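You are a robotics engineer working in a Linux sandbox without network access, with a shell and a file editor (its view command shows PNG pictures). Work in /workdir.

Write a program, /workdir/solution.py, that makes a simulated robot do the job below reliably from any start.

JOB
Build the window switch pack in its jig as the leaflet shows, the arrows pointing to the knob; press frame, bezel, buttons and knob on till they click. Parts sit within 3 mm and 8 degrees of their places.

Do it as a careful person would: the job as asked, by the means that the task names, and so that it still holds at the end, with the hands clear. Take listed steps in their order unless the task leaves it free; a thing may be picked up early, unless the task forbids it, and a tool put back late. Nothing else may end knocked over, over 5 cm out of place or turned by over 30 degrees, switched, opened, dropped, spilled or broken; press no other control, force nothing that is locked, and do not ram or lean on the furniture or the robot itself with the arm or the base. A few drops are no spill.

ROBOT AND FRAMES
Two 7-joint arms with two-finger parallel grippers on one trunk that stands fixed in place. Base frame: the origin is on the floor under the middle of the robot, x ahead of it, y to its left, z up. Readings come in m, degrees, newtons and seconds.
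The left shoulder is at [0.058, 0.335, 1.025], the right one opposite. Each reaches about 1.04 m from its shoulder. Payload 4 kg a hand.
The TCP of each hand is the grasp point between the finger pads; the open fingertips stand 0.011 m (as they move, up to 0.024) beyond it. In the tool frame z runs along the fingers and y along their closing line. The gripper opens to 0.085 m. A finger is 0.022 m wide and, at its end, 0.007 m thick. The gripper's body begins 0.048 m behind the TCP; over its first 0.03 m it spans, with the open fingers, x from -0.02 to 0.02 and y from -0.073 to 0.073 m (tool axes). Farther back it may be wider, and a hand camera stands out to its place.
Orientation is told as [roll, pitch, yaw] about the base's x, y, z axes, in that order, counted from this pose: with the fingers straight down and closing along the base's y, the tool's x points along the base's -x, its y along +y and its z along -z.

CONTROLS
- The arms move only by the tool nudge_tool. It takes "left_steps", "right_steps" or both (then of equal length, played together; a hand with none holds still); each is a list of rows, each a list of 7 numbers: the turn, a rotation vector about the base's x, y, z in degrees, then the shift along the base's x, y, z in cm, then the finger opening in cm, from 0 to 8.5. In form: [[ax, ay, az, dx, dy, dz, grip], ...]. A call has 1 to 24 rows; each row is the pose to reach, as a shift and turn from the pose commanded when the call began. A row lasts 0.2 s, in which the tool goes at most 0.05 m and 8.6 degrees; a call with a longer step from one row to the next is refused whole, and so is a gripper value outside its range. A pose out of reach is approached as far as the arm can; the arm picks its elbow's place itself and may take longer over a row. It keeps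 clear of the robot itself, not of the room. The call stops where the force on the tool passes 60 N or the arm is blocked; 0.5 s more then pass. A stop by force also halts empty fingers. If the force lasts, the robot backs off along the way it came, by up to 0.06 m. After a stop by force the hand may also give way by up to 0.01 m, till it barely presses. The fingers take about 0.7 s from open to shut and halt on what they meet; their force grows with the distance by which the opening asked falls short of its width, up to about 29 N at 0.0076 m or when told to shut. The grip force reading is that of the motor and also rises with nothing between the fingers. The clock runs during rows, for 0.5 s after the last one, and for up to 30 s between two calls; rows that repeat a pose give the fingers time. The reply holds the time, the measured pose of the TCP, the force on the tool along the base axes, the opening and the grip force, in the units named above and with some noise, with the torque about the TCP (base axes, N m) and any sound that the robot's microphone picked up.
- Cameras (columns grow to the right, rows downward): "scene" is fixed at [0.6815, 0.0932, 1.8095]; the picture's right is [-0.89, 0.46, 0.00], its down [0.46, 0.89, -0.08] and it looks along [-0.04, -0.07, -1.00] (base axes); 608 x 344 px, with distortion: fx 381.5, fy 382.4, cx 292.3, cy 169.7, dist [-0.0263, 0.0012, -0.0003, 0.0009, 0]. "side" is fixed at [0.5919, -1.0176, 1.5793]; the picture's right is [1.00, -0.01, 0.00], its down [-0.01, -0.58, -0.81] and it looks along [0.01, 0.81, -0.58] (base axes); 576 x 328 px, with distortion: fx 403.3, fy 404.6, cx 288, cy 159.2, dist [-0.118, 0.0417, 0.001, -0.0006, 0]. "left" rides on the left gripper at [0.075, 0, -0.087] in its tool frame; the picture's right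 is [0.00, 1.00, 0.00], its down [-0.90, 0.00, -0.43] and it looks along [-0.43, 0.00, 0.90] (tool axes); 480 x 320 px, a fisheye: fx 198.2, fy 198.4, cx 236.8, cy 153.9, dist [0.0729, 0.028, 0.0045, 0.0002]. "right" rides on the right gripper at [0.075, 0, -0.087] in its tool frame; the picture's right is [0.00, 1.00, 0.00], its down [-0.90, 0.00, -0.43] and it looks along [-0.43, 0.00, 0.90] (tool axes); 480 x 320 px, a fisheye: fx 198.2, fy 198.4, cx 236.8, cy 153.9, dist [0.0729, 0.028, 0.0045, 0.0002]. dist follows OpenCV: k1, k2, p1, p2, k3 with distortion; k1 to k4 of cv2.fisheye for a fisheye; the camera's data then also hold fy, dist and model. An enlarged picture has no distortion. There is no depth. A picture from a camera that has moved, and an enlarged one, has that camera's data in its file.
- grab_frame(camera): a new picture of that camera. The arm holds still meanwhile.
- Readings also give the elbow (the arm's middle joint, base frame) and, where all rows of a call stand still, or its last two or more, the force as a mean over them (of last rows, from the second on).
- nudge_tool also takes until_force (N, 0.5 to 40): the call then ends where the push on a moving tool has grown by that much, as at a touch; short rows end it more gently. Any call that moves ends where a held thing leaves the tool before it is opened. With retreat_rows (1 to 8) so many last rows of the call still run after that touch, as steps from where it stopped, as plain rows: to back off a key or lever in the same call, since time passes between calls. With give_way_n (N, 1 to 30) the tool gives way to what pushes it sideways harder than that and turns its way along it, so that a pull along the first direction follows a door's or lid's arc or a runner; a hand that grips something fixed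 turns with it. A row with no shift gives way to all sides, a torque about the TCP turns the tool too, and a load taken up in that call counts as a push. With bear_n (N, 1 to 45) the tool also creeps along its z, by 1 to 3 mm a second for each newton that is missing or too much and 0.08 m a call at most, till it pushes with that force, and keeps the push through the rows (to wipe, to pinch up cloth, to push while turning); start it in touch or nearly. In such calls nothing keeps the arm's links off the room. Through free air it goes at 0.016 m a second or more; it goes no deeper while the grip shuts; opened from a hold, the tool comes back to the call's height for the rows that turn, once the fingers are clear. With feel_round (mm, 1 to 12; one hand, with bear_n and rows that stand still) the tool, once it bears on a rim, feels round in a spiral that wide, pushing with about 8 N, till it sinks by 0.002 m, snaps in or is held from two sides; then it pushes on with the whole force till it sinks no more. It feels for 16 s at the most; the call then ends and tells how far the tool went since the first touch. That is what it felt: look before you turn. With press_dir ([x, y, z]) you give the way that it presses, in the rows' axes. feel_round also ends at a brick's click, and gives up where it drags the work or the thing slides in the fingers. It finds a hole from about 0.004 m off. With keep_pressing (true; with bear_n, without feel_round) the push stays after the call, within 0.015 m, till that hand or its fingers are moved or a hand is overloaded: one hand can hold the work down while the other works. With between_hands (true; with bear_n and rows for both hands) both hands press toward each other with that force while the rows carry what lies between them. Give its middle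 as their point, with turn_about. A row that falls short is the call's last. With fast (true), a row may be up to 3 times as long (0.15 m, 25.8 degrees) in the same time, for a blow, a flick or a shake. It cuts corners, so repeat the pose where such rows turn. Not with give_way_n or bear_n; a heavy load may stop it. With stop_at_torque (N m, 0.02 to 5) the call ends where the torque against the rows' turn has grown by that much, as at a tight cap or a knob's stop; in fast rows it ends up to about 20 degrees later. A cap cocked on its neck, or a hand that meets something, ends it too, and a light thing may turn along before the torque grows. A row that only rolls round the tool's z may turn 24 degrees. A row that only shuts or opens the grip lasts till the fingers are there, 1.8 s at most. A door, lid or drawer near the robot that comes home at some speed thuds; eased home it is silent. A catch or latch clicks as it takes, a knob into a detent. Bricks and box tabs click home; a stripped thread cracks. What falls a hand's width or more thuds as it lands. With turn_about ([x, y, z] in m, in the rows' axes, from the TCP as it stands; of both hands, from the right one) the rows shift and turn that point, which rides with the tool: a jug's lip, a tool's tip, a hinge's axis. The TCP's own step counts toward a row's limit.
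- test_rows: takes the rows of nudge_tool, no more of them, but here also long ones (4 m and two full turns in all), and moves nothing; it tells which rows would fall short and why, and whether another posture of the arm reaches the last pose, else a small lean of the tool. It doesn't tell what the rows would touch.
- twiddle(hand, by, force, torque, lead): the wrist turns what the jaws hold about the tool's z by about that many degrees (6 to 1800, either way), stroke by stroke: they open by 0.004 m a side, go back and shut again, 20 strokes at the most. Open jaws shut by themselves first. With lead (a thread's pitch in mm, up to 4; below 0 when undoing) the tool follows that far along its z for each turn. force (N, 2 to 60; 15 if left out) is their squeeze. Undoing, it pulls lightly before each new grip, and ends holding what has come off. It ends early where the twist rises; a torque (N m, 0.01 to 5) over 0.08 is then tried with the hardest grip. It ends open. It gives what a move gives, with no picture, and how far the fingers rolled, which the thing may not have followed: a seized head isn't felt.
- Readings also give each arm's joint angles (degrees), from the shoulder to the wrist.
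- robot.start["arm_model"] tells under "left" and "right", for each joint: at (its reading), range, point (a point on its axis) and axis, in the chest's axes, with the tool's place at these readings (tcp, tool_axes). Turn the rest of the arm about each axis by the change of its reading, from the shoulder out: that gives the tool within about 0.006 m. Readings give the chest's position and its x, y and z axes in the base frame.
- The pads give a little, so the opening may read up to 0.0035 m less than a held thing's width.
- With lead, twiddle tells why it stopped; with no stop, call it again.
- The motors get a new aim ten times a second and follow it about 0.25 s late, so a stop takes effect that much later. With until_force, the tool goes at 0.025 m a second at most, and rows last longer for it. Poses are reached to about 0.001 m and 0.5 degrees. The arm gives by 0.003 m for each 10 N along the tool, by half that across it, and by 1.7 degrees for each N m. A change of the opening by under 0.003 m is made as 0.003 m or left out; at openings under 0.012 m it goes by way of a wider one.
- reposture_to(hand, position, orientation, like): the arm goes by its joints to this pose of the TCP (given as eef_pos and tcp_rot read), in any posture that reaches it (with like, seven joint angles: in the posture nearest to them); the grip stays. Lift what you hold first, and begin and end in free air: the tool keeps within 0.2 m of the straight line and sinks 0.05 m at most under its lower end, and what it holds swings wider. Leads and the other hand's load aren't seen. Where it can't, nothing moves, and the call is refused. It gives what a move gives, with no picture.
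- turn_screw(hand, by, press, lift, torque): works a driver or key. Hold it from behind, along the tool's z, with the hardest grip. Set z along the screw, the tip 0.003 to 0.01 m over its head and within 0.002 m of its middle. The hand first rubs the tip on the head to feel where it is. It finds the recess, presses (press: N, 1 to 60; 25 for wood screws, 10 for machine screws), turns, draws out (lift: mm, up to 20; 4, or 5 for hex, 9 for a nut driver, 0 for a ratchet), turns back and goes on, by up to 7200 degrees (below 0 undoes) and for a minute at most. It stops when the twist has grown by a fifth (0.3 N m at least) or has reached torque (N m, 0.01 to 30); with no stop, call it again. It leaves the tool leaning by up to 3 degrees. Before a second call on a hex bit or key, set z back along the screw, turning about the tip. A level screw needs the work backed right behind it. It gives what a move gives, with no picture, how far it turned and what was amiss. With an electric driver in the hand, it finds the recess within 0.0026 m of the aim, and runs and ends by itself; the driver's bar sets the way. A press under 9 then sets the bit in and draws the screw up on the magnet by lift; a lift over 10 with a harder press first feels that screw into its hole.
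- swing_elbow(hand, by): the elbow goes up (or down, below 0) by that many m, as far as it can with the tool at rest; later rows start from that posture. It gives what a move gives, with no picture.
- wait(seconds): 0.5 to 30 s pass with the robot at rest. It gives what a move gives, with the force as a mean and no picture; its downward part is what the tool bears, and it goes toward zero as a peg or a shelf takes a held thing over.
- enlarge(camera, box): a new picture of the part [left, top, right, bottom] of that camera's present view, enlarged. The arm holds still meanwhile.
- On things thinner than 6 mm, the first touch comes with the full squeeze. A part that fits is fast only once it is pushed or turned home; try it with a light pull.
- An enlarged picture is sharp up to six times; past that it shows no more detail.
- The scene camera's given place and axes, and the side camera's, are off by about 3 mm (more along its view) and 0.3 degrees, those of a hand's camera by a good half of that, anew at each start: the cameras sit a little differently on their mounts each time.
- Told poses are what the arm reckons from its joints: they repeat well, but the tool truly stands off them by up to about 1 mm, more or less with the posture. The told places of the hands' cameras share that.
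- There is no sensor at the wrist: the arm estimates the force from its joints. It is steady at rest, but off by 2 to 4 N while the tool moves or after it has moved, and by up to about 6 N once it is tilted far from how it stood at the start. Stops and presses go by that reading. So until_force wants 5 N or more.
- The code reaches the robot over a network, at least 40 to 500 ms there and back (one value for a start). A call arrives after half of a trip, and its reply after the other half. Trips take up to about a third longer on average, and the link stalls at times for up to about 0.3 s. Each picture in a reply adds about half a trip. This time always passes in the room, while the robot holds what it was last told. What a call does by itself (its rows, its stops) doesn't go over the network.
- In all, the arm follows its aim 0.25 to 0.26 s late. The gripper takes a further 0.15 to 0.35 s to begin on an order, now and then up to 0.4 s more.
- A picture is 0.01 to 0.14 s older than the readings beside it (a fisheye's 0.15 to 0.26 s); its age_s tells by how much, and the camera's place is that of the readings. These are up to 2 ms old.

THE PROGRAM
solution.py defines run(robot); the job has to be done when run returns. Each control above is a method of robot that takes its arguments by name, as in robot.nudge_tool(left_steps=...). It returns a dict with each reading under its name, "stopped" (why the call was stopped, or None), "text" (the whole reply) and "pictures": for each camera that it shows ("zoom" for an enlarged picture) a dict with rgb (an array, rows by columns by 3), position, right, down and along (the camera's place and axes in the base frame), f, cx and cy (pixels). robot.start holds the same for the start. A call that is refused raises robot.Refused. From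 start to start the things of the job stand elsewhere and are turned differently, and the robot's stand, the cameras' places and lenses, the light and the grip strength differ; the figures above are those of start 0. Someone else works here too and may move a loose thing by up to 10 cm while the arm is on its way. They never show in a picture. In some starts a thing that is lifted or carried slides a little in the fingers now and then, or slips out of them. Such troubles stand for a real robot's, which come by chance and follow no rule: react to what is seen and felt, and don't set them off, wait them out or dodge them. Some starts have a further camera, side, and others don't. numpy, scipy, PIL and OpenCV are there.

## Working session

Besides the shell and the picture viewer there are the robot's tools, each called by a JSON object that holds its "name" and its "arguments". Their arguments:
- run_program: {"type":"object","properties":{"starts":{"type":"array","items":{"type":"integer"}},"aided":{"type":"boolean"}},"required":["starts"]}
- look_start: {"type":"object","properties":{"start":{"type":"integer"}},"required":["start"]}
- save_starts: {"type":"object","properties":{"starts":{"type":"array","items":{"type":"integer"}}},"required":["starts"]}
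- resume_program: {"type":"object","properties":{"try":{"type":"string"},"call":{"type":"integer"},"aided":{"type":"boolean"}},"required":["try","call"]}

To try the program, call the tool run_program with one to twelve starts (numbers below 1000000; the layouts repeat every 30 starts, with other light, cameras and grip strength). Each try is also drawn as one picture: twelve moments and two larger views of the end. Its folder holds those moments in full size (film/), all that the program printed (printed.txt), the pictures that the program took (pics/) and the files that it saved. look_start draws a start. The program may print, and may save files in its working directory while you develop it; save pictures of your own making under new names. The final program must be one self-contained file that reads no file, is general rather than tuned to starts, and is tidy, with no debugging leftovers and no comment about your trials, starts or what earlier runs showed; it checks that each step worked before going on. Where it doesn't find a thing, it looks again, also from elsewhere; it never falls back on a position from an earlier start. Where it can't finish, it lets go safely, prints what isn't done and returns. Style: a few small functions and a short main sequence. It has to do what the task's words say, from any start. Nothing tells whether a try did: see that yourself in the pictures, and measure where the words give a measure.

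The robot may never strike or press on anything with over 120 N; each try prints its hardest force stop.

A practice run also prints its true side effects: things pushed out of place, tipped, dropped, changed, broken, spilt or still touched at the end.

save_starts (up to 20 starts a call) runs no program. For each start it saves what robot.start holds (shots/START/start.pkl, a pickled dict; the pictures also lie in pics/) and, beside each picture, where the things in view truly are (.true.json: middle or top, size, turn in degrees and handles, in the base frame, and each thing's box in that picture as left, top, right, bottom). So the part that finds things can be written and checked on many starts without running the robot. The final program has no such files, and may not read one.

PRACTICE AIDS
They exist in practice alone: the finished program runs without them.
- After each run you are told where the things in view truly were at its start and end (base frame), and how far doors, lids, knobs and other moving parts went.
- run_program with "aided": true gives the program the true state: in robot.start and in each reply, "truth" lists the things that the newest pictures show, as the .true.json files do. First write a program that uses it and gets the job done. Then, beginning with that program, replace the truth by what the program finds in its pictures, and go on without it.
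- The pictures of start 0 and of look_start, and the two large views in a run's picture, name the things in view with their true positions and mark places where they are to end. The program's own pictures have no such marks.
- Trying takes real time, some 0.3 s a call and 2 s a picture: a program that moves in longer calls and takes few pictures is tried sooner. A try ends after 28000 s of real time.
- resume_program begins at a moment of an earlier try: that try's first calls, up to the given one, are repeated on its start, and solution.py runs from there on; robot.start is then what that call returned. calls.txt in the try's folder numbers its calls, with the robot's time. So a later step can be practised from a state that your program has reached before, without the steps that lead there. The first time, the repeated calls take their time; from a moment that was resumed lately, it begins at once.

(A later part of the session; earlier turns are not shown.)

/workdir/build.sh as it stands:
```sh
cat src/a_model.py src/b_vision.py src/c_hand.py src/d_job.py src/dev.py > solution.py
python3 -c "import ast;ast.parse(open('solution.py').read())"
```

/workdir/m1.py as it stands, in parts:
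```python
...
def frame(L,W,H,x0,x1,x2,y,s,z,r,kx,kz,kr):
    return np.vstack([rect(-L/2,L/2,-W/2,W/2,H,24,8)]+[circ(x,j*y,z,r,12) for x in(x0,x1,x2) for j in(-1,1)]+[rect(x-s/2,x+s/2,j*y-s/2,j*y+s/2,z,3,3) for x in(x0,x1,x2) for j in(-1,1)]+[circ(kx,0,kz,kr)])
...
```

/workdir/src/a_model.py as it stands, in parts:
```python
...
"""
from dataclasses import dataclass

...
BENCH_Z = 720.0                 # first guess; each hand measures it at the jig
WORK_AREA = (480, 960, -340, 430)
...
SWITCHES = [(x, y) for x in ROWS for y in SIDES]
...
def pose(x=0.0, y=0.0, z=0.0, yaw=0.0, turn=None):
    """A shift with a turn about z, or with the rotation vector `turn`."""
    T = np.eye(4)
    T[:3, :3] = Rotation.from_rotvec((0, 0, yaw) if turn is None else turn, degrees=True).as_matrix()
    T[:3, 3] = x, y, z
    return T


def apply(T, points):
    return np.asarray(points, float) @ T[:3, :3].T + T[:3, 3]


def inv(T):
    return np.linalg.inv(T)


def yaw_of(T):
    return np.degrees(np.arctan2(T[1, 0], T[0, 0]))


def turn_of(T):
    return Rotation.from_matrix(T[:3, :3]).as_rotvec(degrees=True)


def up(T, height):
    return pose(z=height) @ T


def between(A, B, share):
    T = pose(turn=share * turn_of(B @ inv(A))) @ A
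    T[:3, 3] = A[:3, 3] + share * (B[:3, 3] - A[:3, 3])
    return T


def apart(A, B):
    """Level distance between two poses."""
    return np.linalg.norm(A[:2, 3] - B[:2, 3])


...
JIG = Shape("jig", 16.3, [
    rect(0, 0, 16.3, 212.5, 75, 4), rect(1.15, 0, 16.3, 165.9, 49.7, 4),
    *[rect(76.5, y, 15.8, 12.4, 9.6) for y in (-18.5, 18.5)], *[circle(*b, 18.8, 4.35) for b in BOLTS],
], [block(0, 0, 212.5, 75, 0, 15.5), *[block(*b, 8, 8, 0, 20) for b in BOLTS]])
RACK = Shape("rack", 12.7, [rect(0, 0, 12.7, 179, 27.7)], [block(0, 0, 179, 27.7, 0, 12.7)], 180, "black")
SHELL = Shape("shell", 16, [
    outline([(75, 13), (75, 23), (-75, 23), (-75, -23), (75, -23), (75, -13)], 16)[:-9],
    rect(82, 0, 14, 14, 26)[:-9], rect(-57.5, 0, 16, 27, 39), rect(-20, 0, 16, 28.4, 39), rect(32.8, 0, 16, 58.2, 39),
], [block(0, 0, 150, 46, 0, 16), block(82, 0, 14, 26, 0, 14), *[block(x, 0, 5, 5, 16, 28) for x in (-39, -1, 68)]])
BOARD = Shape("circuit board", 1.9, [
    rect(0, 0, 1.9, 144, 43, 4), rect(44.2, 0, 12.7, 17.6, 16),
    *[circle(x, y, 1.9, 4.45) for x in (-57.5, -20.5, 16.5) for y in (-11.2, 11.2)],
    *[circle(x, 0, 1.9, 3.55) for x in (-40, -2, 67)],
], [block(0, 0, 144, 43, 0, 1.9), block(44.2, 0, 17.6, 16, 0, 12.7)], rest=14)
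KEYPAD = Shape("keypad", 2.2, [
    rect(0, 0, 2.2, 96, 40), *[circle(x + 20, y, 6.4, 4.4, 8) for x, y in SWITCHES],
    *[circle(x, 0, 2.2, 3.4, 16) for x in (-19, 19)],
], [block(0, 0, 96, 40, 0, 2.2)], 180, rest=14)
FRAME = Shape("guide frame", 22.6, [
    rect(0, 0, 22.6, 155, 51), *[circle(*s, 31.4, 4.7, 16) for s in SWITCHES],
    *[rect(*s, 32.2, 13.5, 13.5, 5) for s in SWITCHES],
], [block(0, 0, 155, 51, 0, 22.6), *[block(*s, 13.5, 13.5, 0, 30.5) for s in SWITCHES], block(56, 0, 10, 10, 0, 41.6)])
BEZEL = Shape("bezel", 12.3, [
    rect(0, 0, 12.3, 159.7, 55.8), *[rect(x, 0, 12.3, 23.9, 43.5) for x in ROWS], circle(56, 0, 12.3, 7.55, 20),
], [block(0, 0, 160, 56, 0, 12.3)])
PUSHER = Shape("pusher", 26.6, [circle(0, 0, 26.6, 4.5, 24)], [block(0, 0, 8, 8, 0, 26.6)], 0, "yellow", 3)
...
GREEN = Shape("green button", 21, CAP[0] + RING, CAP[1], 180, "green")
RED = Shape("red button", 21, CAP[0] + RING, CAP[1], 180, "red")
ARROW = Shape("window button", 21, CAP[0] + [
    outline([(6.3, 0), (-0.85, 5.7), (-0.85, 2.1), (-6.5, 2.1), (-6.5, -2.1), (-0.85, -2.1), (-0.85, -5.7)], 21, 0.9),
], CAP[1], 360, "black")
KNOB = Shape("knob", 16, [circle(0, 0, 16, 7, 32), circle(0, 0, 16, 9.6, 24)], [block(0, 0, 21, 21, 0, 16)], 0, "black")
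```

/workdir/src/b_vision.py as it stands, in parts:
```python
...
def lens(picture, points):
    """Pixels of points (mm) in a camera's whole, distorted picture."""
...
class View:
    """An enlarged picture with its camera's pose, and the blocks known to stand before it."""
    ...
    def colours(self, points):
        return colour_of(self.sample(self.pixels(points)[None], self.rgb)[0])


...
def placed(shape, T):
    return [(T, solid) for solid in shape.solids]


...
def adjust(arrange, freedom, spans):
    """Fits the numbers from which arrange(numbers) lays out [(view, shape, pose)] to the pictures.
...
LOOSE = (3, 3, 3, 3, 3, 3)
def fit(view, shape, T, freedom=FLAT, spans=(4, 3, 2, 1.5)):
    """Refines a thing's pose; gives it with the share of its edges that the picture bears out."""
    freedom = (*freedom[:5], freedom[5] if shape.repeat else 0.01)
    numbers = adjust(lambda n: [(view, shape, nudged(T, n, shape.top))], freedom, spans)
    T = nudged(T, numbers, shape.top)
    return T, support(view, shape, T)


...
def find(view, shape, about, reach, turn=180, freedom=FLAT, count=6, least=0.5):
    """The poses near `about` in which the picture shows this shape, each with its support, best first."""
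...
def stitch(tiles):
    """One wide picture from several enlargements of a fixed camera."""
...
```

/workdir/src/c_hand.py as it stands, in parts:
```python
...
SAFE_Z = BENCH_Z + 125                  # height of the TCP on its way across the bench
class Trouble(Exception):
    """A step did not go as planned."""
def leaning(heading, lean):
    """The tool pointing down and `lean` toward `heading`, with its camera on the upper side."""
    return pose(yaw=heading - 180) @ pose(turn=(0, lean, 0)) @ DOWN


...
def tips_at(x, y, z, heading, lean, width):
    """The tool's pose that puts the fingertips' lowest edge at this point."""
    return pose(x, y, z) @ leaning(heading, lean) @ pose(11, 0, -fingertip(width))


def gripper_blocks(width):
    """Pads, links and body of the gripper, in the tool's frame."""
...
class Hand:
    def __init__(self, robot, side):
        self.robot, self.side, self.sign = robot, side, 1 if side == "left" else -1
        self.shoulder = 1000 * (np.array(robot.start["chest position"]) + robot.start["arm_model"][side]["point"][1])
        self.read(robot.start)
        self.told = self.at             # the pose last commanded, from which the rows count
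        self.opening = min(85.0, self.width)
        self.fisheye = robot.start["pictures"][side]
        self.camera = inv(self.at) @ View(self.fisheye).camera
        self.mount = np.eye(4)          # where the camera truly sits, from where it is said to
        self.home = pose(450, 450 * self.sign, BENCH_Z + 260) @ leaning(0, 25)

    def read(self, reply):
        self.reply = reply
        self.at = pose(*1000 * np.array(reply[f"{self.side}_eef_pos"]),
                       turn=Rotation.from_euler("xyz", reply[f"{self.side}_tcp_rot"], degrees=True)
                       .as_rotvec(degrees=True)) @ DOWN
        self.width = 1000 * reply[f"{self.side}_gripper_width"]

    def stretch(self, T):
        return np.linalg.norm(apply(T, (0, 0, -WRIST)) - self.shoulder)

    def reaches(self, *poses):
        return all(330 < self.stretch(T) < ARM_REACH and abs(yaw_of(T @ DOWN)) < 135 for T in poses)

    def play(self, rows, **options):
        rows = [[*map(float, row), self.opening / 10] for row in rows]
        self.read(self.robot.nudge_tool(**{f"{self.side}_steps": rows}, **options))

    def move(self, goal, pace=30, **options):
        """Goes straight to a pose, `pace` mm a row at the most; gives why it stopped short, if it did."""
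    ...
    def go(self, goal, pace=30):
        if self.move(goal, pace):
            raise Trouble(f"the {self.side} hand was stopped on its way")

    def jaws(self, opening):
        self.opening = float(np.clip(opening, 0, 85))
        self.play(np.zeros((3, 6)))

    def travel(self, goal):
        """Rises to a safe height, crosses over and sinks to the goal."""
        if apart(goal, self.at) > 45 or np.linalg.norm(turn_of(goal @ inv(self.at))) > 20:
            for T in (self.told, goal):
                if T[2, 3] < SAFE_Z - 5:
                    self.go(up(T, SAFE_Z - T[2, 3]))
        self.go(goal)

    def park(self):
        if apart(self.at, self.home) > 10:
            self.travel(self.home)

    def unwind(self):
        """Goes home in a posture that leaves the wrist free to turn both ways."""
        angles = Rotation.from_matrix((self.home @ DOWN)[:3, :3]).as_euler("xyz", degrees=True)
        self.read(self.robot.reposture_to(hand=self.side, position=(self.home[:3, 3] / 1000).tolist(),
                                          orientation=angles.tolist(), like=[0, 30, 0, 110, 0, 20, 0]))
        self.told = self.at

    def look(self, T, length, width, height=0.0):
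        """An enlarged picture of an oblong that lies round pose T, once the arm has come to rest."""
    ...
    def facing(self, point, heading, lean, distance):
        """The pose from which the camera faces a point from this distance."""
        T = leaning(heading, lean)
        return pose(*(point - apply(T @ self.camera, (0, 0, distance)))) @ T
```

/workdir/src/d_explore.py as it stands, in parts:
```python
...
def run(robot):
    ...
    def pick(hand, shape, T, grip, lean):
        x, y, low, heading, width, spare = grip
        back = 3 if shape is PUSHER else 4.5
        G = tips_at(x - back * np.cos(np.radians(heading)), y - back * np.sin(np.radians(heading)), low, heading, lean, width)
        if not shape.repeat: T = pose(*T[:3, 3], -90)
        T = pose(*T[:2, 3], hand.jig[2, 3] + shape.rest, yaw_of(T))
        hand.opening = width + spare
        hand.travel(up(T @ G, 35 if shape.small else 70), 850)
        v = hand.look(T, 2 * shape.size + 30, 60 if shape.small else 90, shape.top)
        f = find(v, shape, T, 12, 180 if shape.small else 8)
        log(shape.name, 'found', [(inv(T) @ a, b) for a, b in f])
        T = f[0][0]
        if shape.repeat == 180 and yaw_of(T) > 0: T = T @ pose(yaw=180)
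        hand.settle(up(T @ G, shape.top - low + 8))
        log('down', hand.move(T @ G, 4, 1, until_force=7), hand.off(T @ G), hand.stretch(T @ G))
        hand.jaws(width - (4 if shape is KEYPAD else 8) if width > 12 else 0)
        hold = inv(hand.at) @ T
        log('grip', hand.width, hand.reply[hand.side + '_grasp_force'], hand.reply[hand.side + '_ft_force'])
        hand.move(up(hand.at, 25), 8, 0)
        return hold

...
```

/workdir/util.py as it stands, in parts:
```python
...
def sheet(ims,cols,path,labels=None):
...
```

```bash
cd /workdir && sed -i 's/abs(yaw_of(T @ DOWN)) < 135/abs(yaw_of(T)) < 135/' src/c_hand.py && python3 - <<'E'
s=open('/workdir/src/c_hand.py').read()
s=s.replace('''            for T in (self.told, goal):
                if T[2, 3] < SAFE_Z - 5:
                    self.go(up(T, SAFE_Z - T[2, 3]))
        self.go(goal)
''','''            start, end = (up(T, max(0, SAFE_Z - T[2, 3])) for T in (self.told, goal))
            self.go(start)
            if abs(yaw_of(end) - yaw_of(start)) > 150:      # the wrist can't go round the back
                self.go(pose(*(start + end)[:3, 3] / 2) @ leaning(0, 25))
            self.go(end)
        self.go(goal)
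''')
s=s.replace('''        if self.move(goal, pace):
            raise''','''        if not np.allclose(goal, self.told, atol=0.01) and self.move(goal, pace):
            raise''')
open('/workdir/src/c_hand.py','w').write(s)
E
cat > src/d_job.py <<'E'


# ---------------------------------------------------------------- the leaflet, and how each part is held

@dataclass(eq=False)
class Step:
    shape: Shape
    seat: np.ndarray    # the part's place in the jig's frame
    entry: float        # height over its seat at which it begins to engage
    clicks: bool = False


def seat(x, y, z):
    """From the shell's underside, which lies a little off the jig's middle, to the jig's frame."""
    return pose(x - 5, y, z + 10)


STEPS = [
    Step(SHELL, seat(0, 0, 0), 7),
    Step(BOARD, seat(1, 0, 16), 12),
    Step(KEYPAD, seat(-20, 0, 18), 10),
    Step(FRAME, seat(0, 0, 10), 20, True),
    *[Step(PUSHER, seat(x, y, 24.4), 18) for x, y in SWITCHES],
    Step(BEZEL, seat(0, 0, 26), 27, True),
    *[Step(shape, seat(x, y, 36), 16, True) for shape, (x, y) in zip([GREEN, RED] + 4 * [ARROW], SWITCHES)],
    Step(KNOB, seat(56, 0, 40), 12, True),
]


@dataclass
class Grip:
    heading: float      # the way the tool leans, in the part's frame; the jaws shut across it
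    width: float
    low: float          # height of the fingertips over the part's underside
    spare: float = 10   # how much wider the jaws are opened
    fits: bool = True   # whether the part goes into the pack in this grip
    x: float = 0

    def tool(self, lean):
        return pose(self.x, 0, self.low, self.heading) @ tips_at(-4, 0, 0, 0, lean, self.width)


def side_grips(width, low):
    return [Grip(heading, width, low) for heading in (0, 180)]


CAP_GRIPS = [Grip(90, 21, 11, 8), Grip(-90, 21, 11, 8, False), Grip(0, 18, 11, 8, False), Grip(180, 18, 11, 8, False)]
GRIPS = {
    SHELL: [Grip(heading, 9.6, 6, x=-1) for heading in (90, -90)] + side_grips(46, 8),
    BOARD: side_grips(43, -4),
    KEYPAD: side_grips(40, -4),
    FRAME: side_grips(51, 10),
    BEZEL: side_grips(56, 2) + [Grip(heading, 14, 2, 10, False, -1) for heading in (90, -90)],
    PUSHER: [Grip(90, 9, 17.5, 9)],
    GREEN: CAP_GRIPS, RED: CAP_GRIPS, ARROW: CAP_GRIPS,
    KNOB: [Grip(90, 21.5, 6)],
}
LEANS = (25, 32, 40, 48)


@dataclass(eq=False)
class Part:
    shape: Shape
    at: np.ndarray


@dataclass
class Way:
    """How a hand takes a part."""
    hand: Hand
    part: Part
    grip: Grip
    at: np.ndarray      # the part's pose, or one in which it looks the same
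    tool: np.ndarray    # the tool's pose in the part's frame
    cost: float


def alike(shape, T):
    """All the poses in which a thing looks as it does at T."""
    return [T @ pose(yaw=yaw) for yaw in range(0, 360, shape.repeat or 30)]


def room(tool, opening, blocks):
    """The least distance between the gripper and these blocks, as it comes down from above."""
    share = np.stack(np.meshgrid(*3 * [np.linspace(0, 1, 5)]), -1).reshape(-1, 3)
    points = apply(tool, np.vstack([low + share * (high - low) for low, high in gripper_blocks(opening)]))
    gaps = [50.0]
    for T, (low, high) in blocks:
        if apart(T, tool) < 220:
            local = apply(inv(T), points)
            outside = np.maximum(local - high, (low - local) * (1, 1, 0))
            gaps.append(np.linalg.norm(np.maximum(outside, 0), axis=1).min())
    return min(gaps)


def picture_of(hand, shape, T, margin=30):
    return hand.look(T, 2 * shape.size + margin, min(2 * shape.size, 60) + margin, shape.top)


# ---------------------------------------------------------------- the bench

def overview(robot):
    """A sharp picture of the whole work area from the scene camera."""
    picture = robot.grab_frame(camera="scene")["pictures"]["scene"]
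    x0, x1, y0, y1 = WORK_AREA
    pixels = lens(picture, np.stack(np.meshgrid(range(x0, x1, 10), range(y0, y1, 10), [BENCH_Z]), -1))
    whole = np.array(picture["rgb"].shape[1::-1])
    size, low = whole / 4, pixels.min(0)
    corners = [np.clip(low - 4 + k * (size - 8), 0, whole - size)
               for k in np.unique((pixels - low) // (size - 8), axis=0)]
    return stitch([robot.enlarge(camera="scene", box=[int(n) for n in (*c, *(c + size))])["pictures"]["zoom"]
                   for c in corners])


def search(view, shape, count, **options):
    """The best poses of a shape anywhere in the work area."""
    x0, x1, y0, y1 = WORK_AREA
    about = pose((x0 + x1) / 2, (y0 + y1) / 2, BENCH_Z + shape.rest)
    found = find(view, shape, about, ((x1 - x0) / 2, (y1 - y0) / 2), count=8 + 4 * count, **options)
    log('search', shape, found[:count + 1])
    return [T for T, _ in found]


def calibrate(hand, jig):
    """Finds how the hand's camera sits on its mount, from several views of the jig; gives the jig's pose."""
    views = []
    for heading, lean in ((0, 25), (-80, 30), (-35, 50), (0, 10), (35, 45)):
        goals = [hand.facing(apply(jig, (0, 0, JIG.top)), heading * hand.sign, lean + more, 220) for more in range(0, 25, 5)]
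        for goal in list(filter(hand.reaches, goals))[:1]:
            hand.travel(goal)
            view = picture_of(hand, JIG, jig, 40)
            for T, _ in find(view, JIG, jig, 25, 6, (3, 3, 3, 0.1, 0.1, 3), 2)[:1]:
                jig = jig if views else T
                views.append(view)
                log('cal', heading, T)
    if len(views) < 3:
        raise Trouble(f"the {hand.side} camera doesn't find the jig")

    def arrange(numbers):
        for view in views:
            view.camera = view.told @ pose(*numbers[:3], turn=numbers[3:6])
        return [(view, JIG, jig @ pose(*numbers[6:])) for view in views]

    numbers = adjust(arrange, (2, 2, 2, 0.25, 0.25, 0.25, 4, 4, 4, 1), (12, 8, 5, 3, 2, 1.5))
    hand.mount = pose(*numbers[:3], turn=numbers[3:6])
    log('mount', numbers[:6], jig @ pose(*numbers[6:]), [inv(T) @ fit(v, s, T, (3, 3, 3, .01, .01, 3))[0] for v, s, T in arrange(numbers)])
    return jig @ pose(*numbers[6:])


class Bench:
    """What is known of the jig, the pack in it and the loose parts."""

    def __init__(self, robot):
        self.robot = robot
        self.hands = [Hand(robot, side) for side in ("right", "left")]
        self.done, self.loose = [], []
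        self.jig = self.view = None
        self.mount = np.eye(4)

    def use(self, hand):
        for other in self.hands:
            if other is not hand:
                other.park()
        return hand

    def find_jig(self):
        """Finds the jig, and by it the true places of the three cameras."""
        self.use(None)
        view = View(overview(self.robot))
        for rough in search(view, JIG, 1, freedom=(3, 3, 3, 0.02, 0.02, 5), least=0.6)[:1]:
            self.jig = between(*[calibrate(self.use(hand), rough) for hand in self.hands], 0.5)
            self.mount = inv(view.told) @ self.jig @ inv(rough) @ view.told
            return
        raise Trouble("the jig is not to be seen")

    def survey(self):
        """Finds the parts that are still to be fitted, from above."""
        self.use(None)
        self.view = View(overview(self.robot), self.mount)
        keep(self.view)
        wanted = [step.shape for step in STEPS if step not in self.done]
        self.loose = []
        for shape in [RACK, *dict.fromkeys(wanted)]:
            count = max(1, wanted.count(shape))
            found = [T for T in search(self.view, shape, count, least=0.6) if not self.in_jig(T)]
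            self.loose += [Part(shape, T) for T in found[:count]]

    def in_jig(self, T):
        return np.all(abs(apply(inv(self.jig), T[:3, 3])[:2]) < JIG.solids[0][1, :2])

    def pack(self, jig):
        return [b for step in self.done for b in placed(step.shape, jig @ step.seat)]

    def blocks(self, without):
        others = [b for part in self.loose if part is not without for b in placed(part.shape, part.at)]
        return others + placed(JIG, self.jig) + self.pack(self.jig)

    def ways(self, part, at):
        """The ways in which a hand can get at a part in this pose, easiest first."""
        found = []
        for hand, T, grip, lean in product(self.hands, alike(part.shape, at), GRIPS[part.shape], LEANS):
            tool = grip.tool(lean)
            tool = up(tool, max(0, BENCH_Z + 1 - T[2, 3] - grip.low))
            if hand.reaches(T @ tool, up(T @ tool, 90)) and hand.sign * T[1, 3] > -200:
                gap = room(T @ tool, grip.width + grip.spare, self.blocks(part))
                cost = lean / 8 + abs(yaw_of(T @ tool)) / 60 - hand.sign * T[1, 3] / 100 - min(gap, 6)
                if gap > 1.5:
                    found.append(Way(hand, part, grip, T, tool, cost))
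        return sorted(found, key=lambda way: way.cost)

    def direct(self, part, at, step):
        """The ways that lead from this pose straight into the pack."""
        goal = self.jig @ step.seat
        return [way for way in self.ways(part, at)
                if way.grip.fits and way.hand.reaches(goal @ way.tool, up(goal @ way.tool, 70))]

    def free_spots(self, part):
        """Bare places on the bench's mat that take this part with the fingers round it, nearest first."""
        length, width = (part.shape.solids[0][1, :2] + 22) * 2
        grid = np.stack(np.meshgrid(np.linspace(-0.5, 0.5, int(length / 4)) * length,
                                    np.linspace(-0.5, 0.5, int(width / 4)) * width, [0]), -1).reshape(-1, 3)
        spots = [pose(x, y, BENCH_Z, yaw_of(self.jig)) for x in range(560, 740, 15) for y in range(-240, 300, 15)]
        for T in sorted(spots, key=lambda T: apart(T, part.at)):
            if np.mean(self.view.colours(apply(T, grid)) == "blue") > 0.995:
                yield T


# ---------------------------------------------------------------- handling

def sight(bench, hand, step, tool):
    """Where this hand finds the part's seat, seen from where it will bring the part."""
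    base = next((s for s in reversed(bench.done) if s.shape in (FRAME, BEZEL)), Step(JIG, pose(), 0))
    hand.travel(up(bench.jig @ step.seat @ tool, 70))
    about = bench.jig @ base.seat
    view = picture_of(hand, base.shape, about)
    view.blocks += [b for s in bench.done if s is not base for b in placed(s.shape, bench.jig @ s.seat)]
    found = find(view, base.shape, about, 6, 3, (3, 3, 2, 0.05, 0.05, 2), 3)
    log('sight', base.shape, [(inv(about) @ T, s) for T, s in found])
    if not found:
        raise Trouble(f"the {base.shape.name} is not seen in its place")
    return found[0][0] @ inv(base.seat) @ step.seat


def pick(way):
    """Takes the part up; gives its pose in the tool's frame."""
    hand, shape, grip = way.hand, way.part.shape, way.grip
    hand.opening = grip.width + grip.spare
    hand.travel(up(way.at @ way.tool, 40 if shape.small else 70))
    found = find(picture_of(hand, shape, way.at, 40), shape, way.at, 12, 180 if shape.small else 10, least=0.6)
    log('found', shape, hand.side, grip, [(inv(way.at) @ T, s) for T, s in found])
    if not found:
        raise Trouble(f"the {shape.name} is no longer where it was")
    at = min(alike(shape, found[0][0]), key=lambda T: np.linalg.norm(turn_of(inv(way.at) @ T)))
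    way.part.at = at
    if np.linalg.norm(turn_of(inv(way.at) @ at)) > 10:
        return None
    goal = at @ way.tool
    hand.go(up(goal, shape.top - grip.low + 6))
    stopped = hand.move(goal, 4, until_force=8)
    log('down', stopped, hand.at[:3, 3] - goal[:3, 3], hand.stretch(goal), hand.reply[hand.side + '_ft_force'])
    if hand.at[2, 3] > goal[2, 3] + 2.5:
        raise Trouble(f"the fingers don't get down beside the {shape.name}")
    hand.jaws(grip.width - 9 if grip.width > 20 else 0)
    log('grip', hand.width, hand.reply[hand.side + '_grasp_force'], hand.reply[hand.side + '_ft_force'])
    hold = inv(hand.at) @ at
    hand.go(up(hand.told, 25), 8)
    return hold


def check_hold(hand, shape, hold):
    """The held part's pose in the tool's frame, as the camera shows it now."""
    view = picture_of(hand, shape, hand.at @ hold)
    found = find(view, shape, hand.at @ hold, 6, 6, (3, 3, 0.5, 0.3, 0.3, 3) if shape.small else LOOSE, least=0.4)
    log('in hand', [(inv(hand.at @ hold) @ T, s) for T, s in found], hand.width, hand.stretch(hand.at))
    if not found:
        raise Trouble(f"the {shape.name} is not seen in the hand")
    return inv(hand.at) @ found[0][0]


def lower(hand, shape, hold, goal, entry):
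    """Carries the held part over its goal and lowers it till it bears; gives its hold."""
    hand.travel(up(goal, entry + 12) @ inv(hold))
    hold = check_hold(hand, shape, hold)
    hand.go(up(goal, entry + 3) @ inv(hold))
    stopped = hand.move(up(goal, -14) @ inv(hold), 2, until_force=7)
    log('put', inv(goal) @ hand.at @ hold, hand.reply[hand.side + '_ft_force'], stopped and stopped[:60], sound(hand))
    return hold


def let_go(hand, way):
    hand.jaws(way.grip.width + way.grip.spare)
    hand.go(up(hand.told, 40 if way.part.shape.small else 70), 10)


def shift(bench, part, step):
    """Moves a part that can't go straight into the pack to a free spot from which it can."""
    for spot in bench.free_spots(part):
        if bench.direct(part, spot, step):
            for way, landing in product(bench.ways(part, part.at), bench.ways(part, spot)):
                if way.hand is landing.hand and way.grip is landing.grip and np.allclose(way.tool, landing.tool, atol=2):
                    log('shift', part.at, spot)
                    hold = pick(way if bench.use(way.hand) else None)
                    if hold is not None:
                        lower(way.hand, part.shape, hold, landing.at, 0)
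                        let_go(way.hand, way)
                        part.at = landing.at
                    return
    raise Trouble(f"there is no way to get at the {part.shape.name}")


def install(bench, step):
    parts = [part for part in bench.loose if part.shape is step.shape]
    if not parts:
        raise Trouble(f"the {step.shape.name} is not to be seen")
    ways = [way for part in parts for way in bench.direct(part, part.at, step)]
    if not ways:
        return shift(bench, parts[0], step)
    way = min(ways, key=lambda way: way.cost)
    hand = bench.use(way.hand)
    goal = sight(bench, hand, step, way.tool)
    hold = pick(way)
    if hold is None:
        return
    hold = lower(hand, step.shape, hold, goal, step.entry)
    if step.clicks:
        for force in (8, 14, 20, 26, 32):
            hand.play(np.zeros((6, 6)), bear_n=force, press_dir=[0, 0, -1])
            hand.told = hand.at
            log('press', force, inv(goal) @ hand.at @ hold, hand.reply[hand.side + '_ft_force'], hand.reply['t'], sound(hand))
            if 'heard' in hand.reply['text']:
                break
    let_go(hand, way)
    found = find(picture_of(hand, step.shape, goal), step.shape, goal, 6, 6, (3, 3, 3, .1, .1, 3), least=0.3)
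    log('rests', [(inv(goal) @ T, s) for T, s in found])
    bench.loose.remove(way.part)
    bench.done.append(step)


def run(robot):
    bench = Bench(robot)
    for hand in bench.hands:
        hand.unwind()
    try:
        bench.find_jig()
        bench.survey()
        for step in STEPS:
            for _ in range(4):
                log('==', STEPS.index(step), step.shape)
                install(bench, step)
                if step in bench.done:
                    break
    except Trouble as trouble:
        print(trouble)
        log('TROUBLE', trouble)
        return
    bench.use(None)
    robot.enlarge(camera='side', box=[290, 140, 370, 200])
E
sed -i 's/^from dataclasses import dataclass/from dataclasses import dataclass\nfrom itertools import product/' src/a_model.py
cat > src/dev.py <<'E'


import pickle as _pickle
_LOG, _LOG2, _N = open('log.txt', 'w'), open('log2.txt', 'w'), [0]
def _fmt(a):
    if isinstance(a, np.ndarray) and a.shape == (4, 4):
        return '<%.1f %.1f %.1f|%.1f %.1f %.1f>' % (*a[:3, 3], *turn_of(a))
    if isinstance(a, (list, tuple, np.ndarray)): return '[' + ' '.join(map(_fmt, a)) + ']'
    if isinstance(a, (float, np.floating)): return '%.2f' % a
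    if isinstance(a, Shape): return a.name
    if isinstance(a, Grip): return 'G%g/%g' % (a.heading, a.width)
    return str(a)
def log(*a, level=1):
    if level == 1: print('#%d' % _N[0], *map(_fmt, a), file=_LOG, flush=True)
    print('#%d' % _N[0], *map(_fmt, a), file=_LOG2, flush=True)
def keep(view):
    _N[0] += 1
    cv2.imwrite('v%03d.png' % _N[0], view.rgb[..., ::-1])
    _pickle.dump({k: v for k, v in vars(view).items() if k not in ('rgb', 'tone')}, open('v%03d.pkl' % _N[0], 'wb'))
def sound(hand):
    return [l for l in hand.reply['text'].split('\n') if not l.startswith(('left', 'right', 'chest', 't:', 'stopped'))]
E
sh build.sh
```

```text
(no output)
```

{"name": "run_program", "arguments": {"starts": [0]}}

```text
start 0: the program ran to its end; ended at 247 s after 168 calls; force stops 0; side effects: none; picture: runs/014_start0/film.png
truly, at the start (base frame, m): black base shell middle [0.816, 0.245, 0.734], turned -87.0 degrees; green circuit board middle [0.735, 0.226, 0.74], turned -100.0 degrees; grey keypad middle [0.656, 0.241, 0.737], turned -100.0 degrees; yellow pusher middle [0.577, 0.352, 0.736], turned -95.0 degrees; yellow pusher middle [0.574, 0.322, 0.736], turned -95.0 degrees; yellow pusher middle [0.572, 0.292, 0.736], turned -95.0 degrees; yellow pusher middle [0.569, 0.262, 0.736], turned -95.0 degrees; yellow pusher middle [0.567, 0.232, 0.736], turned -95.0 degrees; yellow pusher middle [0.565, 0.202, 0.736], turned -95.0 degrees; white guide frame middle [0.69, -0.187, 0.741], turned -109.0 degrees; silver bezel middle [0.792, -0.182, 0.726], turned -94.0 degrees; red lock button middle [0.536, -0.108, 0.73], turned -55.0 degrees; green unlock button middle [0.529, -0.181, 0.73], turned -93.0 degrees; black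 window button middle [0.657, 0.038, 0.73], turned -57.0 degrees; black window button middle [0.568, 0.092, 0.73], turned -48.0 degrees; black window button middle [0.591, -0.021, 0.73], turned -115.0 degrees
truly, at the end (base frame, m): black base shell middle [0.715, 0.038, 0.744], turned -90.0 degrees; green circuit board middle [0.715, 0.043, 0.752], turned -90.0 degrees; grey keypad middle [0.715, 0.065, 0.751], turned 91.0 degrees; yellow pusher middle [0.577, 0.352, 0.736], turned -95.0 degrees; yellow pusher middle [0.574, 0.322, 0.736], turned -95.0 degrees; yellow pusher middle [0.572, 0.292, 0.736], turned -95.0 degrees; yellow pusher middle [0.569, 0.262, 0.736], turned -95.0 degrees; yellow pusher middle [0.567, 0.232, 0.736], turned -95.0 degrees; yellow pusher middle [0.565, 0.202, 0.736], turned -95.0 degrees; white guide frame middle [0.615, -0.181, 0.741], turned -110.0 degrees; silver bezel middle [0.792, -0.182, 0.726], turned -94.0 degrees; red lock button middle [0.536, -0.108, 0.73], turned -55.0 degrees; green unlock button middle [0.529, -0.181, 0.73], turned -93.0 degrees; black window button middle [0.657, 0.038, 0.73], turned -57.0 degrees; black window button middle [0.568, 0.092, 0.73], turned -48.0 degrees; black window button middle [0.591, -0.021, 0.73], turned -115.0 degrees
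the guide frame is not seen in the hand
```

```bash
cd /workdir && cat runs/014_start0/log.txt | cut -c1-330
```

```text
#0 search jig [[<713.5 38.4 719.1|0.0 0.0 -90.0> 0.96]]
#1 cal 0 <715.8 39.7 720.9|-0.0 -0.0 -89.9>
#2 cal -80 <714.2 40.8 721.2|-0.0 0.0 -89.9>
#3 cal -35 <714.1 39.9 721.8|-0.0 -0.0 -90.0>
#4 cal 0 <716.1 39.5 720.9|-0.0 0.0 -89.9>
#5 cal 35 <715.2 39.0 721.5|-0.0 0.0 -90.0>
#5 mount [0.93 0.09 2.25 -0.31 -0.10 -0.25] <714.5 39.2 718.8|-0.0 -0.0 -89.7> [<-0.1 0.0 -0.2|-0.0 0.0 0.0> <-0.3 0.1 -0.1|-0.0 -0.0 0.1> <-0.1 -0.3 0.2|0.0 -0.0 0.1> <0.1 -0.1 0.1|-0.0 0.0 0.0> <0.2 0.1 -0.1|-0.0 0.0 -0.1>]
#6 cal 0 <713.2 37.3 722.3|-0.0 0.0 -90.1>
#7 cal -80 <712.0 42.0 721.7|0.0 0.1 -90.0>
#8 cal -35 <711.8 39.0 721.1|0.1 0.1 -90.0>
#9 cal 0 <713.8 37.5 722.7|-0.0 0.0 -90.0>
#10 cal 35 <714.5 35.5 722.0|-0.0 0.2 -90.0>
#10 mount [-2.68 -0.64 1.58 0.30 0.01 0.09] <715.0 40.0 720.6|-0.0 0.0 -90.1> [<0.0 -0.1 0.1|-0.0 0.0 -0.0> <-0.4 -0.0 -0.3|-0.0 0.0 0.0> <0.2 0.1 -0.1|0.0 0.0 0.0> <-0.1 0.0 -0.0|0.0 -0.0 0.0> <0.1 -0.0 -0.0|0.0 0.0 -0.0>]
#11 search rack [[<568.7 261.7 720.0|-0.0 -0.0 85.4> 0.80]]
#11 search shell [[<815.3 251.4 720.0|0.0 0.0 -87.0> 0.95]]
#11 search circuit board [[<734.4 225.8 734.0|-0.0 -0.0 -99.9> 1.00] [<741.4 266.3 734.0|-0.0 0.0 80.1> 0.61]]
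#11 search keypad [[<655.7 240.7 734.0|0.0 -0.0 80.0> 1.00]]
#11 search guide frame [[<690.0 -188.0 720.0|0.0 -0.0 -108.5> 0.95]]
#11 search pusher [[<571.5 291.5 723.0|-0.0 -0.0 0.0> 1.00] [<566.8 231.6 723.0|-0.0 -0.0 0.0> 1.00] [<573.8 321.5 723.0|-0.0 -0.0 0.0> 1.00] [<564.4 201.5 723.0|-0.0 -0.0 0.0> 1.00] [<569.1 261.5 723.0|-0.0 -0.0 0.0> 1.00] [<576.1 351.2 723.0|-0.0 -0.0 0.0> 1.00] [<754.3 278.1 723.0|-0.0 0.0 0.0> 1.00]]
#11 search bezel [[<792.0 -182.1 720.0|0.0 0.0 -93.4> 0.99] [<794.4 -142.1 720.0|-0.0 0.0 86.5> 0.72]]
#11 search green button [[<528.9 -182.0 720.0|-0.0 -0.0 -91.1> 0.83]]
#11 search red button [[<536.1 -108.5 720.0|-0.0 0.0 -52.9> 0.87]]
#11 search window button [[<567.4 90.9 720.0|-0.0 -0.0 -48.5> 0.89] [<590.2 -21.9 720.0|-0.0 -0.0 -115.8> 0.89] [<656.4 37.7 720.0|0.0 0.0 -57.2> 0.87] [<583.3 -93.3 720.0|-0.0 -0.0 -81.0> 0.83]]
#11 search knob [[<542.6 -239.4 720.0|-0.0 0.0 -0.0> 0.96]]
#11 == 0 shell
#12 sight jig [[<-0.6 -0.0 0.5|-0.0 -0.0 -0.2> 0.93]]
#13 found shell left G90/9.6 [[<-0.9 0.3 0.0|-0.0 -0.0 -0.2> 0.90]]
#13 down None [0.25 0.02 -0.66] 629.24 [-1.50 0.00 2.80]
#13 grip 9.90 28.60 [-1.00 0.00 1.80]
#14 in hand [[<0.5 -0.0 0.5|-0.5 0.0 -0.0> 0.93]] 9.90 598.59
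#14 put <0.5 0.4 0.1|0.1 -0.1 0.1> [-1.70 1.00 1.00] stopped in row 9 (left hand): the force on the tool changed  []
#15 rests [[<0.0 0.5 0.1|-0.0 -0.0 0.0> 0.85]]
#15 == 1 circuit board
#16 sight jig [[<-1.0 0.3 0.1|-0.0 -0.0 -0.1> 0.91]]
#17 found circuit board left G0/43 [[<-1.2 0.8 0.0|-0.0 -0.0 -0.2> 1.00]]
#17 down None [0.37 -0.15 -0.49] 701.79 [-1.50 1.60 -0.10]
#17 grip 42.90 24.40 [-1.30 1.00 -1.20]
#18 in hand [[<-0.0 0.8 0.8|0.5 0.1 -0.1> 0.96]] 42.90 677.59
#18 put <0.2 0.5 4.7|-0.1 0.0 0.4> [-1.90 2.80 0.30] stopped in row 9 (left hand): the force on the tool changed  []
#19 rests [[<0.5 -0.1 0.9|0.0 -0.1 0.2> 0.98]]
#19 == 2 keypad
#20 sight jig [[<-1.2 0.6 0.7|-0.0 -0.0 -0.2> 0.91]]
#21 found keypad left G0/40 [[<0.3 -0.3 0.0|0.0 -0.0 -0.1> 0.98]]
#21 down None [0.13 -0.27 -0.34] 617.82 [-0.30 1.90 -1.10]
#21 grip 31.20 4.60 [0.70 0.10 2.50]
#22 in hand [[<-0.1 1.0 -3.4|-1.6 0.7 -0.0> 0.51]] 31.20 675.76
#22 put <-0.4 1.8 4.4|0.3 -0.1 -0.2> [1.10 -0.20 1.30] stopped in row 9 (left hand): the force on the tool changed  []
#23 rests [[<0.5 -0.3 0.1|-0.0 -0.0 1.4> 0.97]]
#23 == 3 guide frame
#24 sight jig [[<0.4 -0.0 -0.6|-0.0 -0.0 0.2> 1.00]]
#25 found guide frame right G180/51 [[<-0.3 -0.7 -0.0|0.0 -0.0 0.2> 0.99]]
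#25 down None [-0.69 0.60 -0.80] 588.56 [0.40 -1.90 1.00]
#25 grip 42.00 0.00 [0.40 -1.90 1.00]
#26 in hand [] 42.30 702.75
#26 TROUBLE the guide frame is not seen in the hand
```

```bash
cd /workdir && cat > v.py <<'E'
import sys,glob,cv2
from util import *
run=sorted(glob.glob('runs/%s*'%sys.argv[1]))[-1]
ns=[int(a) for a in sys.argv[2:]]
ims=[np.array(Image.open('%s/v%03d.png'%(run,n))) for n in ns]
sheet(ims,min(3,len(ims)) if len(ims)!=4 else 2,'my/d.png',ns)
E
python3 v.py 014 22 25 26; tail -8 runs/014_start0/log2.txt; tail -14 runs/014_start0/calls.txt
```

```text
#25 down None [-0.69 0.60 -0.80] 588.56 [0.40 -1.90 1.00]
#25 grip 42.00 0.00 [0.40 -1.90 1.00]
#25    move right [688.59 -190.20 778.50] [-0.59 0.90 -0.20] {} None
#25    move right [688.44 -189.97 845.00] [-0.04 -0.03 -0.30] {} None
#25    move right [713.94 41.62 845.00] [0.26 -0.32 -0.10] {} None
#25    move right [713.94 41.62 803.87] [-0.84 0.28 -0.57] {} None
#26 in hand [] 42.30 702.75
#26 TROUBLE the guide frame is not seen in the hand
155 230.7 s nudge_tool
156 232.9 s nudge_tool
157 234.5 s nudge_tool
158 235.8 s wait
159 235.9 s enlarge
160 237.0 s nudge_tool
161 238.5 s nudge_tool
162 240.1 s nudge_tool
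163 241.5 s nudge_tool
164 242.8 s nudge_tool
165 244.9 s nudge_tool
166 245.9 s nudge_tool
167 247.2 s wait
168 247.3 s enlarge
```

View /workdir/my/d.png

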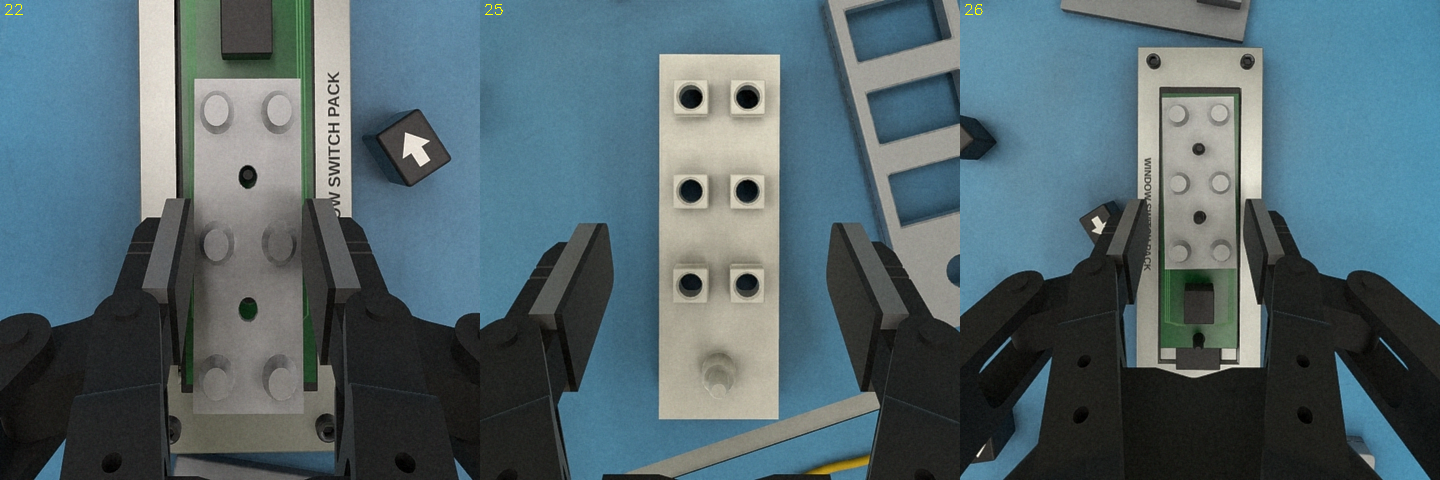

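```bash
cd /workdir
python3 - <<'E'
s=open('/workdir/src/d_job.py').read()
s=s.replace('''            found = [T for T in search(self.view, shape, count, least=0.6) if not self.in_jig(T)]
            self.loose += [Part(shape, T) for T in found[:count]]

    def in_jig(self, T):
        return np.all(abs(apply(inv(self.jig), T[:3, 3])[:2]) < JIG.solids[0][1, :2])
''','''            found = [T for T in search(self.view, shape, self.floor, count, least=0.6) if not self.taken(T)]
            self.loose += [Part(shape, T) for T in found[:count]]

    def taken(self, T):
        """Whether this place lies within the jig or a part already found."""
        things = [(JIG, self.jig)] + [(part.shape, part.at) for part in self.loose if part.shape is not RACK]
        return any(np.all(abs(apply(inv(at), T[:3, 3])[:2]) < shape.solids[0][1, :2]) for shape, at in things)
''')
s=s.replace("def search(view, shape, count, **options):","def search(view, shape, floor, count, **options):")
s=s.replace("BENCH_Z + shape.rest)\n","floor + shape.rest)\n")
s=s.replace("count=8 + 4 * count","count=8 + 5 * count")
s=s.replace("search(view, JIG, 1,","search(view, JIG, BENCH_Z, 1,")
s=s.replace("            self.mount = inv(view.told)","            self.floor = self.jig[2, 3]\n            self.mount = inv(view.told)")
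s=s.replace("self.jig = self.view = None","self.jig = self.floor = self.view = None")
s=s.replace("max(0, BENCH_Z + 1 - T[2, 3] - grip.low)","max(0, self.floor + 1 - T[2, 3] - grip.low)")
s=s.replace("pose(x, y, BENCH_Z, yaw_of(self.jig))","pose(x, y, self.floor, yaw_of(self.jig))")
s=s.replace("cost = lean / 8 + abs(yaw_of(T @ tool)) / 60 - hand.sign * T[1, 3] / 100 - min(gap, 6)",
"twist = abs(yaw_of(inv(self.jig) @ T))\n                cost = lean / 8 + twist / 20 - hand.sign * T[1, 3] / 100 - min(gap, 6)")
s=s.replace('''    hand.jaws(grip.width - 9 if grip.width > 20 else 0)
''','''    hand.jaws(grip.width - (7 if shape is KEYPAD else 9))
''')
s=s.replace('''    hold = inv(hand.at) @ at
''','''    if shape is not KEYPAD and abs(hand.width - grip.width) > 3:
        raise Trouble(f"the jaws don't hold the {shape.name}")
    hold = inv(hand.at) @ at
''')
s=s.replace('''    view = picture_of(hand, shape, hand.at @ hold)
''','''    if shape is KEYPAD:
        shape = replace(shape, edges=shape.edges * (1, hand.width / 40, 1, 1, 1, 1))
    view = picture_of(hand, shape, hand.at @ hold)
''')
a=s.index("def run(robot)")
s=s[:a]+'''def recover(bench):
    for hand in bench.hands:
        if apart(hand.at, hand.home) > 10:
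            hand.jaws(hand.width + 8)
    bench.survey()


def run(robot):
    bench = Bench(robot)
    for hand in bench.hands:
        hand.unwind()
    bench.find_jig()
    bench.survey()
    for step in STEPS:
        for _ in range(4):
            log('==', STEPS.index(step), step.shape, bench.hands[0].reply['t'])
            try:
                install(bench, step)
            except Trouble as trouble:
                log('TROUBLE', trouble)
                recover(bench)
            if step in bench.done:
                break
        else:
            break
    bench.use(None)
    robot.enlarge(camera='side', box=[290, 140, 370, 200])
'''
open('/workdir/src/d_job.py','w').write(s)
E
sed -i 's/^from dataclasses import dataclass/from dataclasses import dataclass, replace/' src/a_model.py; sh build.sh
```

```text
(no output)
```

{"name": "run_program", "arguments": {"starts": [0]}}

```text
start 0: the program ran to its end; ended at 786 s after 567 calls; force stops 0; side effects: none; picture: runs/015_start0/film.png
truly, at the start (base frame, m): black base shell middle [0.816, 0.245, 0.734], turned -87.0 degrees; green circuit board middle [0.735, 0.226, 0.74], turned -100.0 degrees; grey keypad middle [0.656, 0.241, 0.737], turned -100.0 degrees; yellow pusher middle [0.577, 0.352, 0.736], turned -95.0 degrees; yellow pusher middle [0.574, 0.322, 0.736], turned -95.0 degrees; yellow pusher middle [0.572, 0.292, 0.736], turned -95.0 degrees; yellow pusher middle [0.569, 0.262, 0.736], turned -95.0 degrees; yellow pusher middle [0.567, 0.232, 0.736], turned -95.0 degrees; yellow pusher middle [0.565, 0.202, 0.736], turned -95.0 degrees; white guide frame middle [0.69, -0.187, 0.741], turned -109.0 degrees; silver bezel middle [0.792, -0.182, 0.726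], turned -94.0 degrees; red lock button middle [0.536, -0.108, 0.73], turned -55.0 degrees; green unlock button middle [0.529, -0.181, 0.73], turned -93.0 degrees; black window button middle [0.657, 0.038, 0.73], turned -57.0 degrees; black window button middle [0.568, 0.092, 0.73], turned -48.0 degrees; black window button middle [0.591, -0.021, 0.73], turned -115.0 degrees
truly, at the end (base frame, m): black base shell middle [0.715, 0.038, 0.744], turned -90.0 degrees; green circuit board middle [0.715, 0.044, 0.752], turned -90.0 degrees; grey keypad middle [0.715, 0.065, 0.751], turned -90.0 degrees; white guide frame middle [0.715, 0.045, 0.761], turned -90.0 degrees; silver bezel middle [0.715, 0.045, 0.766], turned -90.0 degrees; red lock button middle [0.704, 0.104, 0.775], turned -92.0 degrees; green unlock button middle [0.727, 0.103, 0.774], turned -90.0 degrees; black window button middle [0.704, 0.027, 0.775], turned -89.0 degrees; black window button middle [0.727, 0.027, 0.774], turned -90.0 degrees; black window button middle [0.704, 0.065, 0.775], turned -91.0 degrees; black window button middle [0.727, 0.065, 0.774], turned -90.0 degrees; round mirror knob middle [0.715, -0.011, 0.78], turned -86.0 degrees; red plug middle [0.555, -0.372, 0.726], turned 0.0 degrees; red test lead middle [0.578, -0.489, 0.722]; red plug middle [0.601, -0.372, 0.726], turned 0.0 degrees; pusher holder middle [0.57, 0.277, 0.726], turned -94.0 degrees
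```

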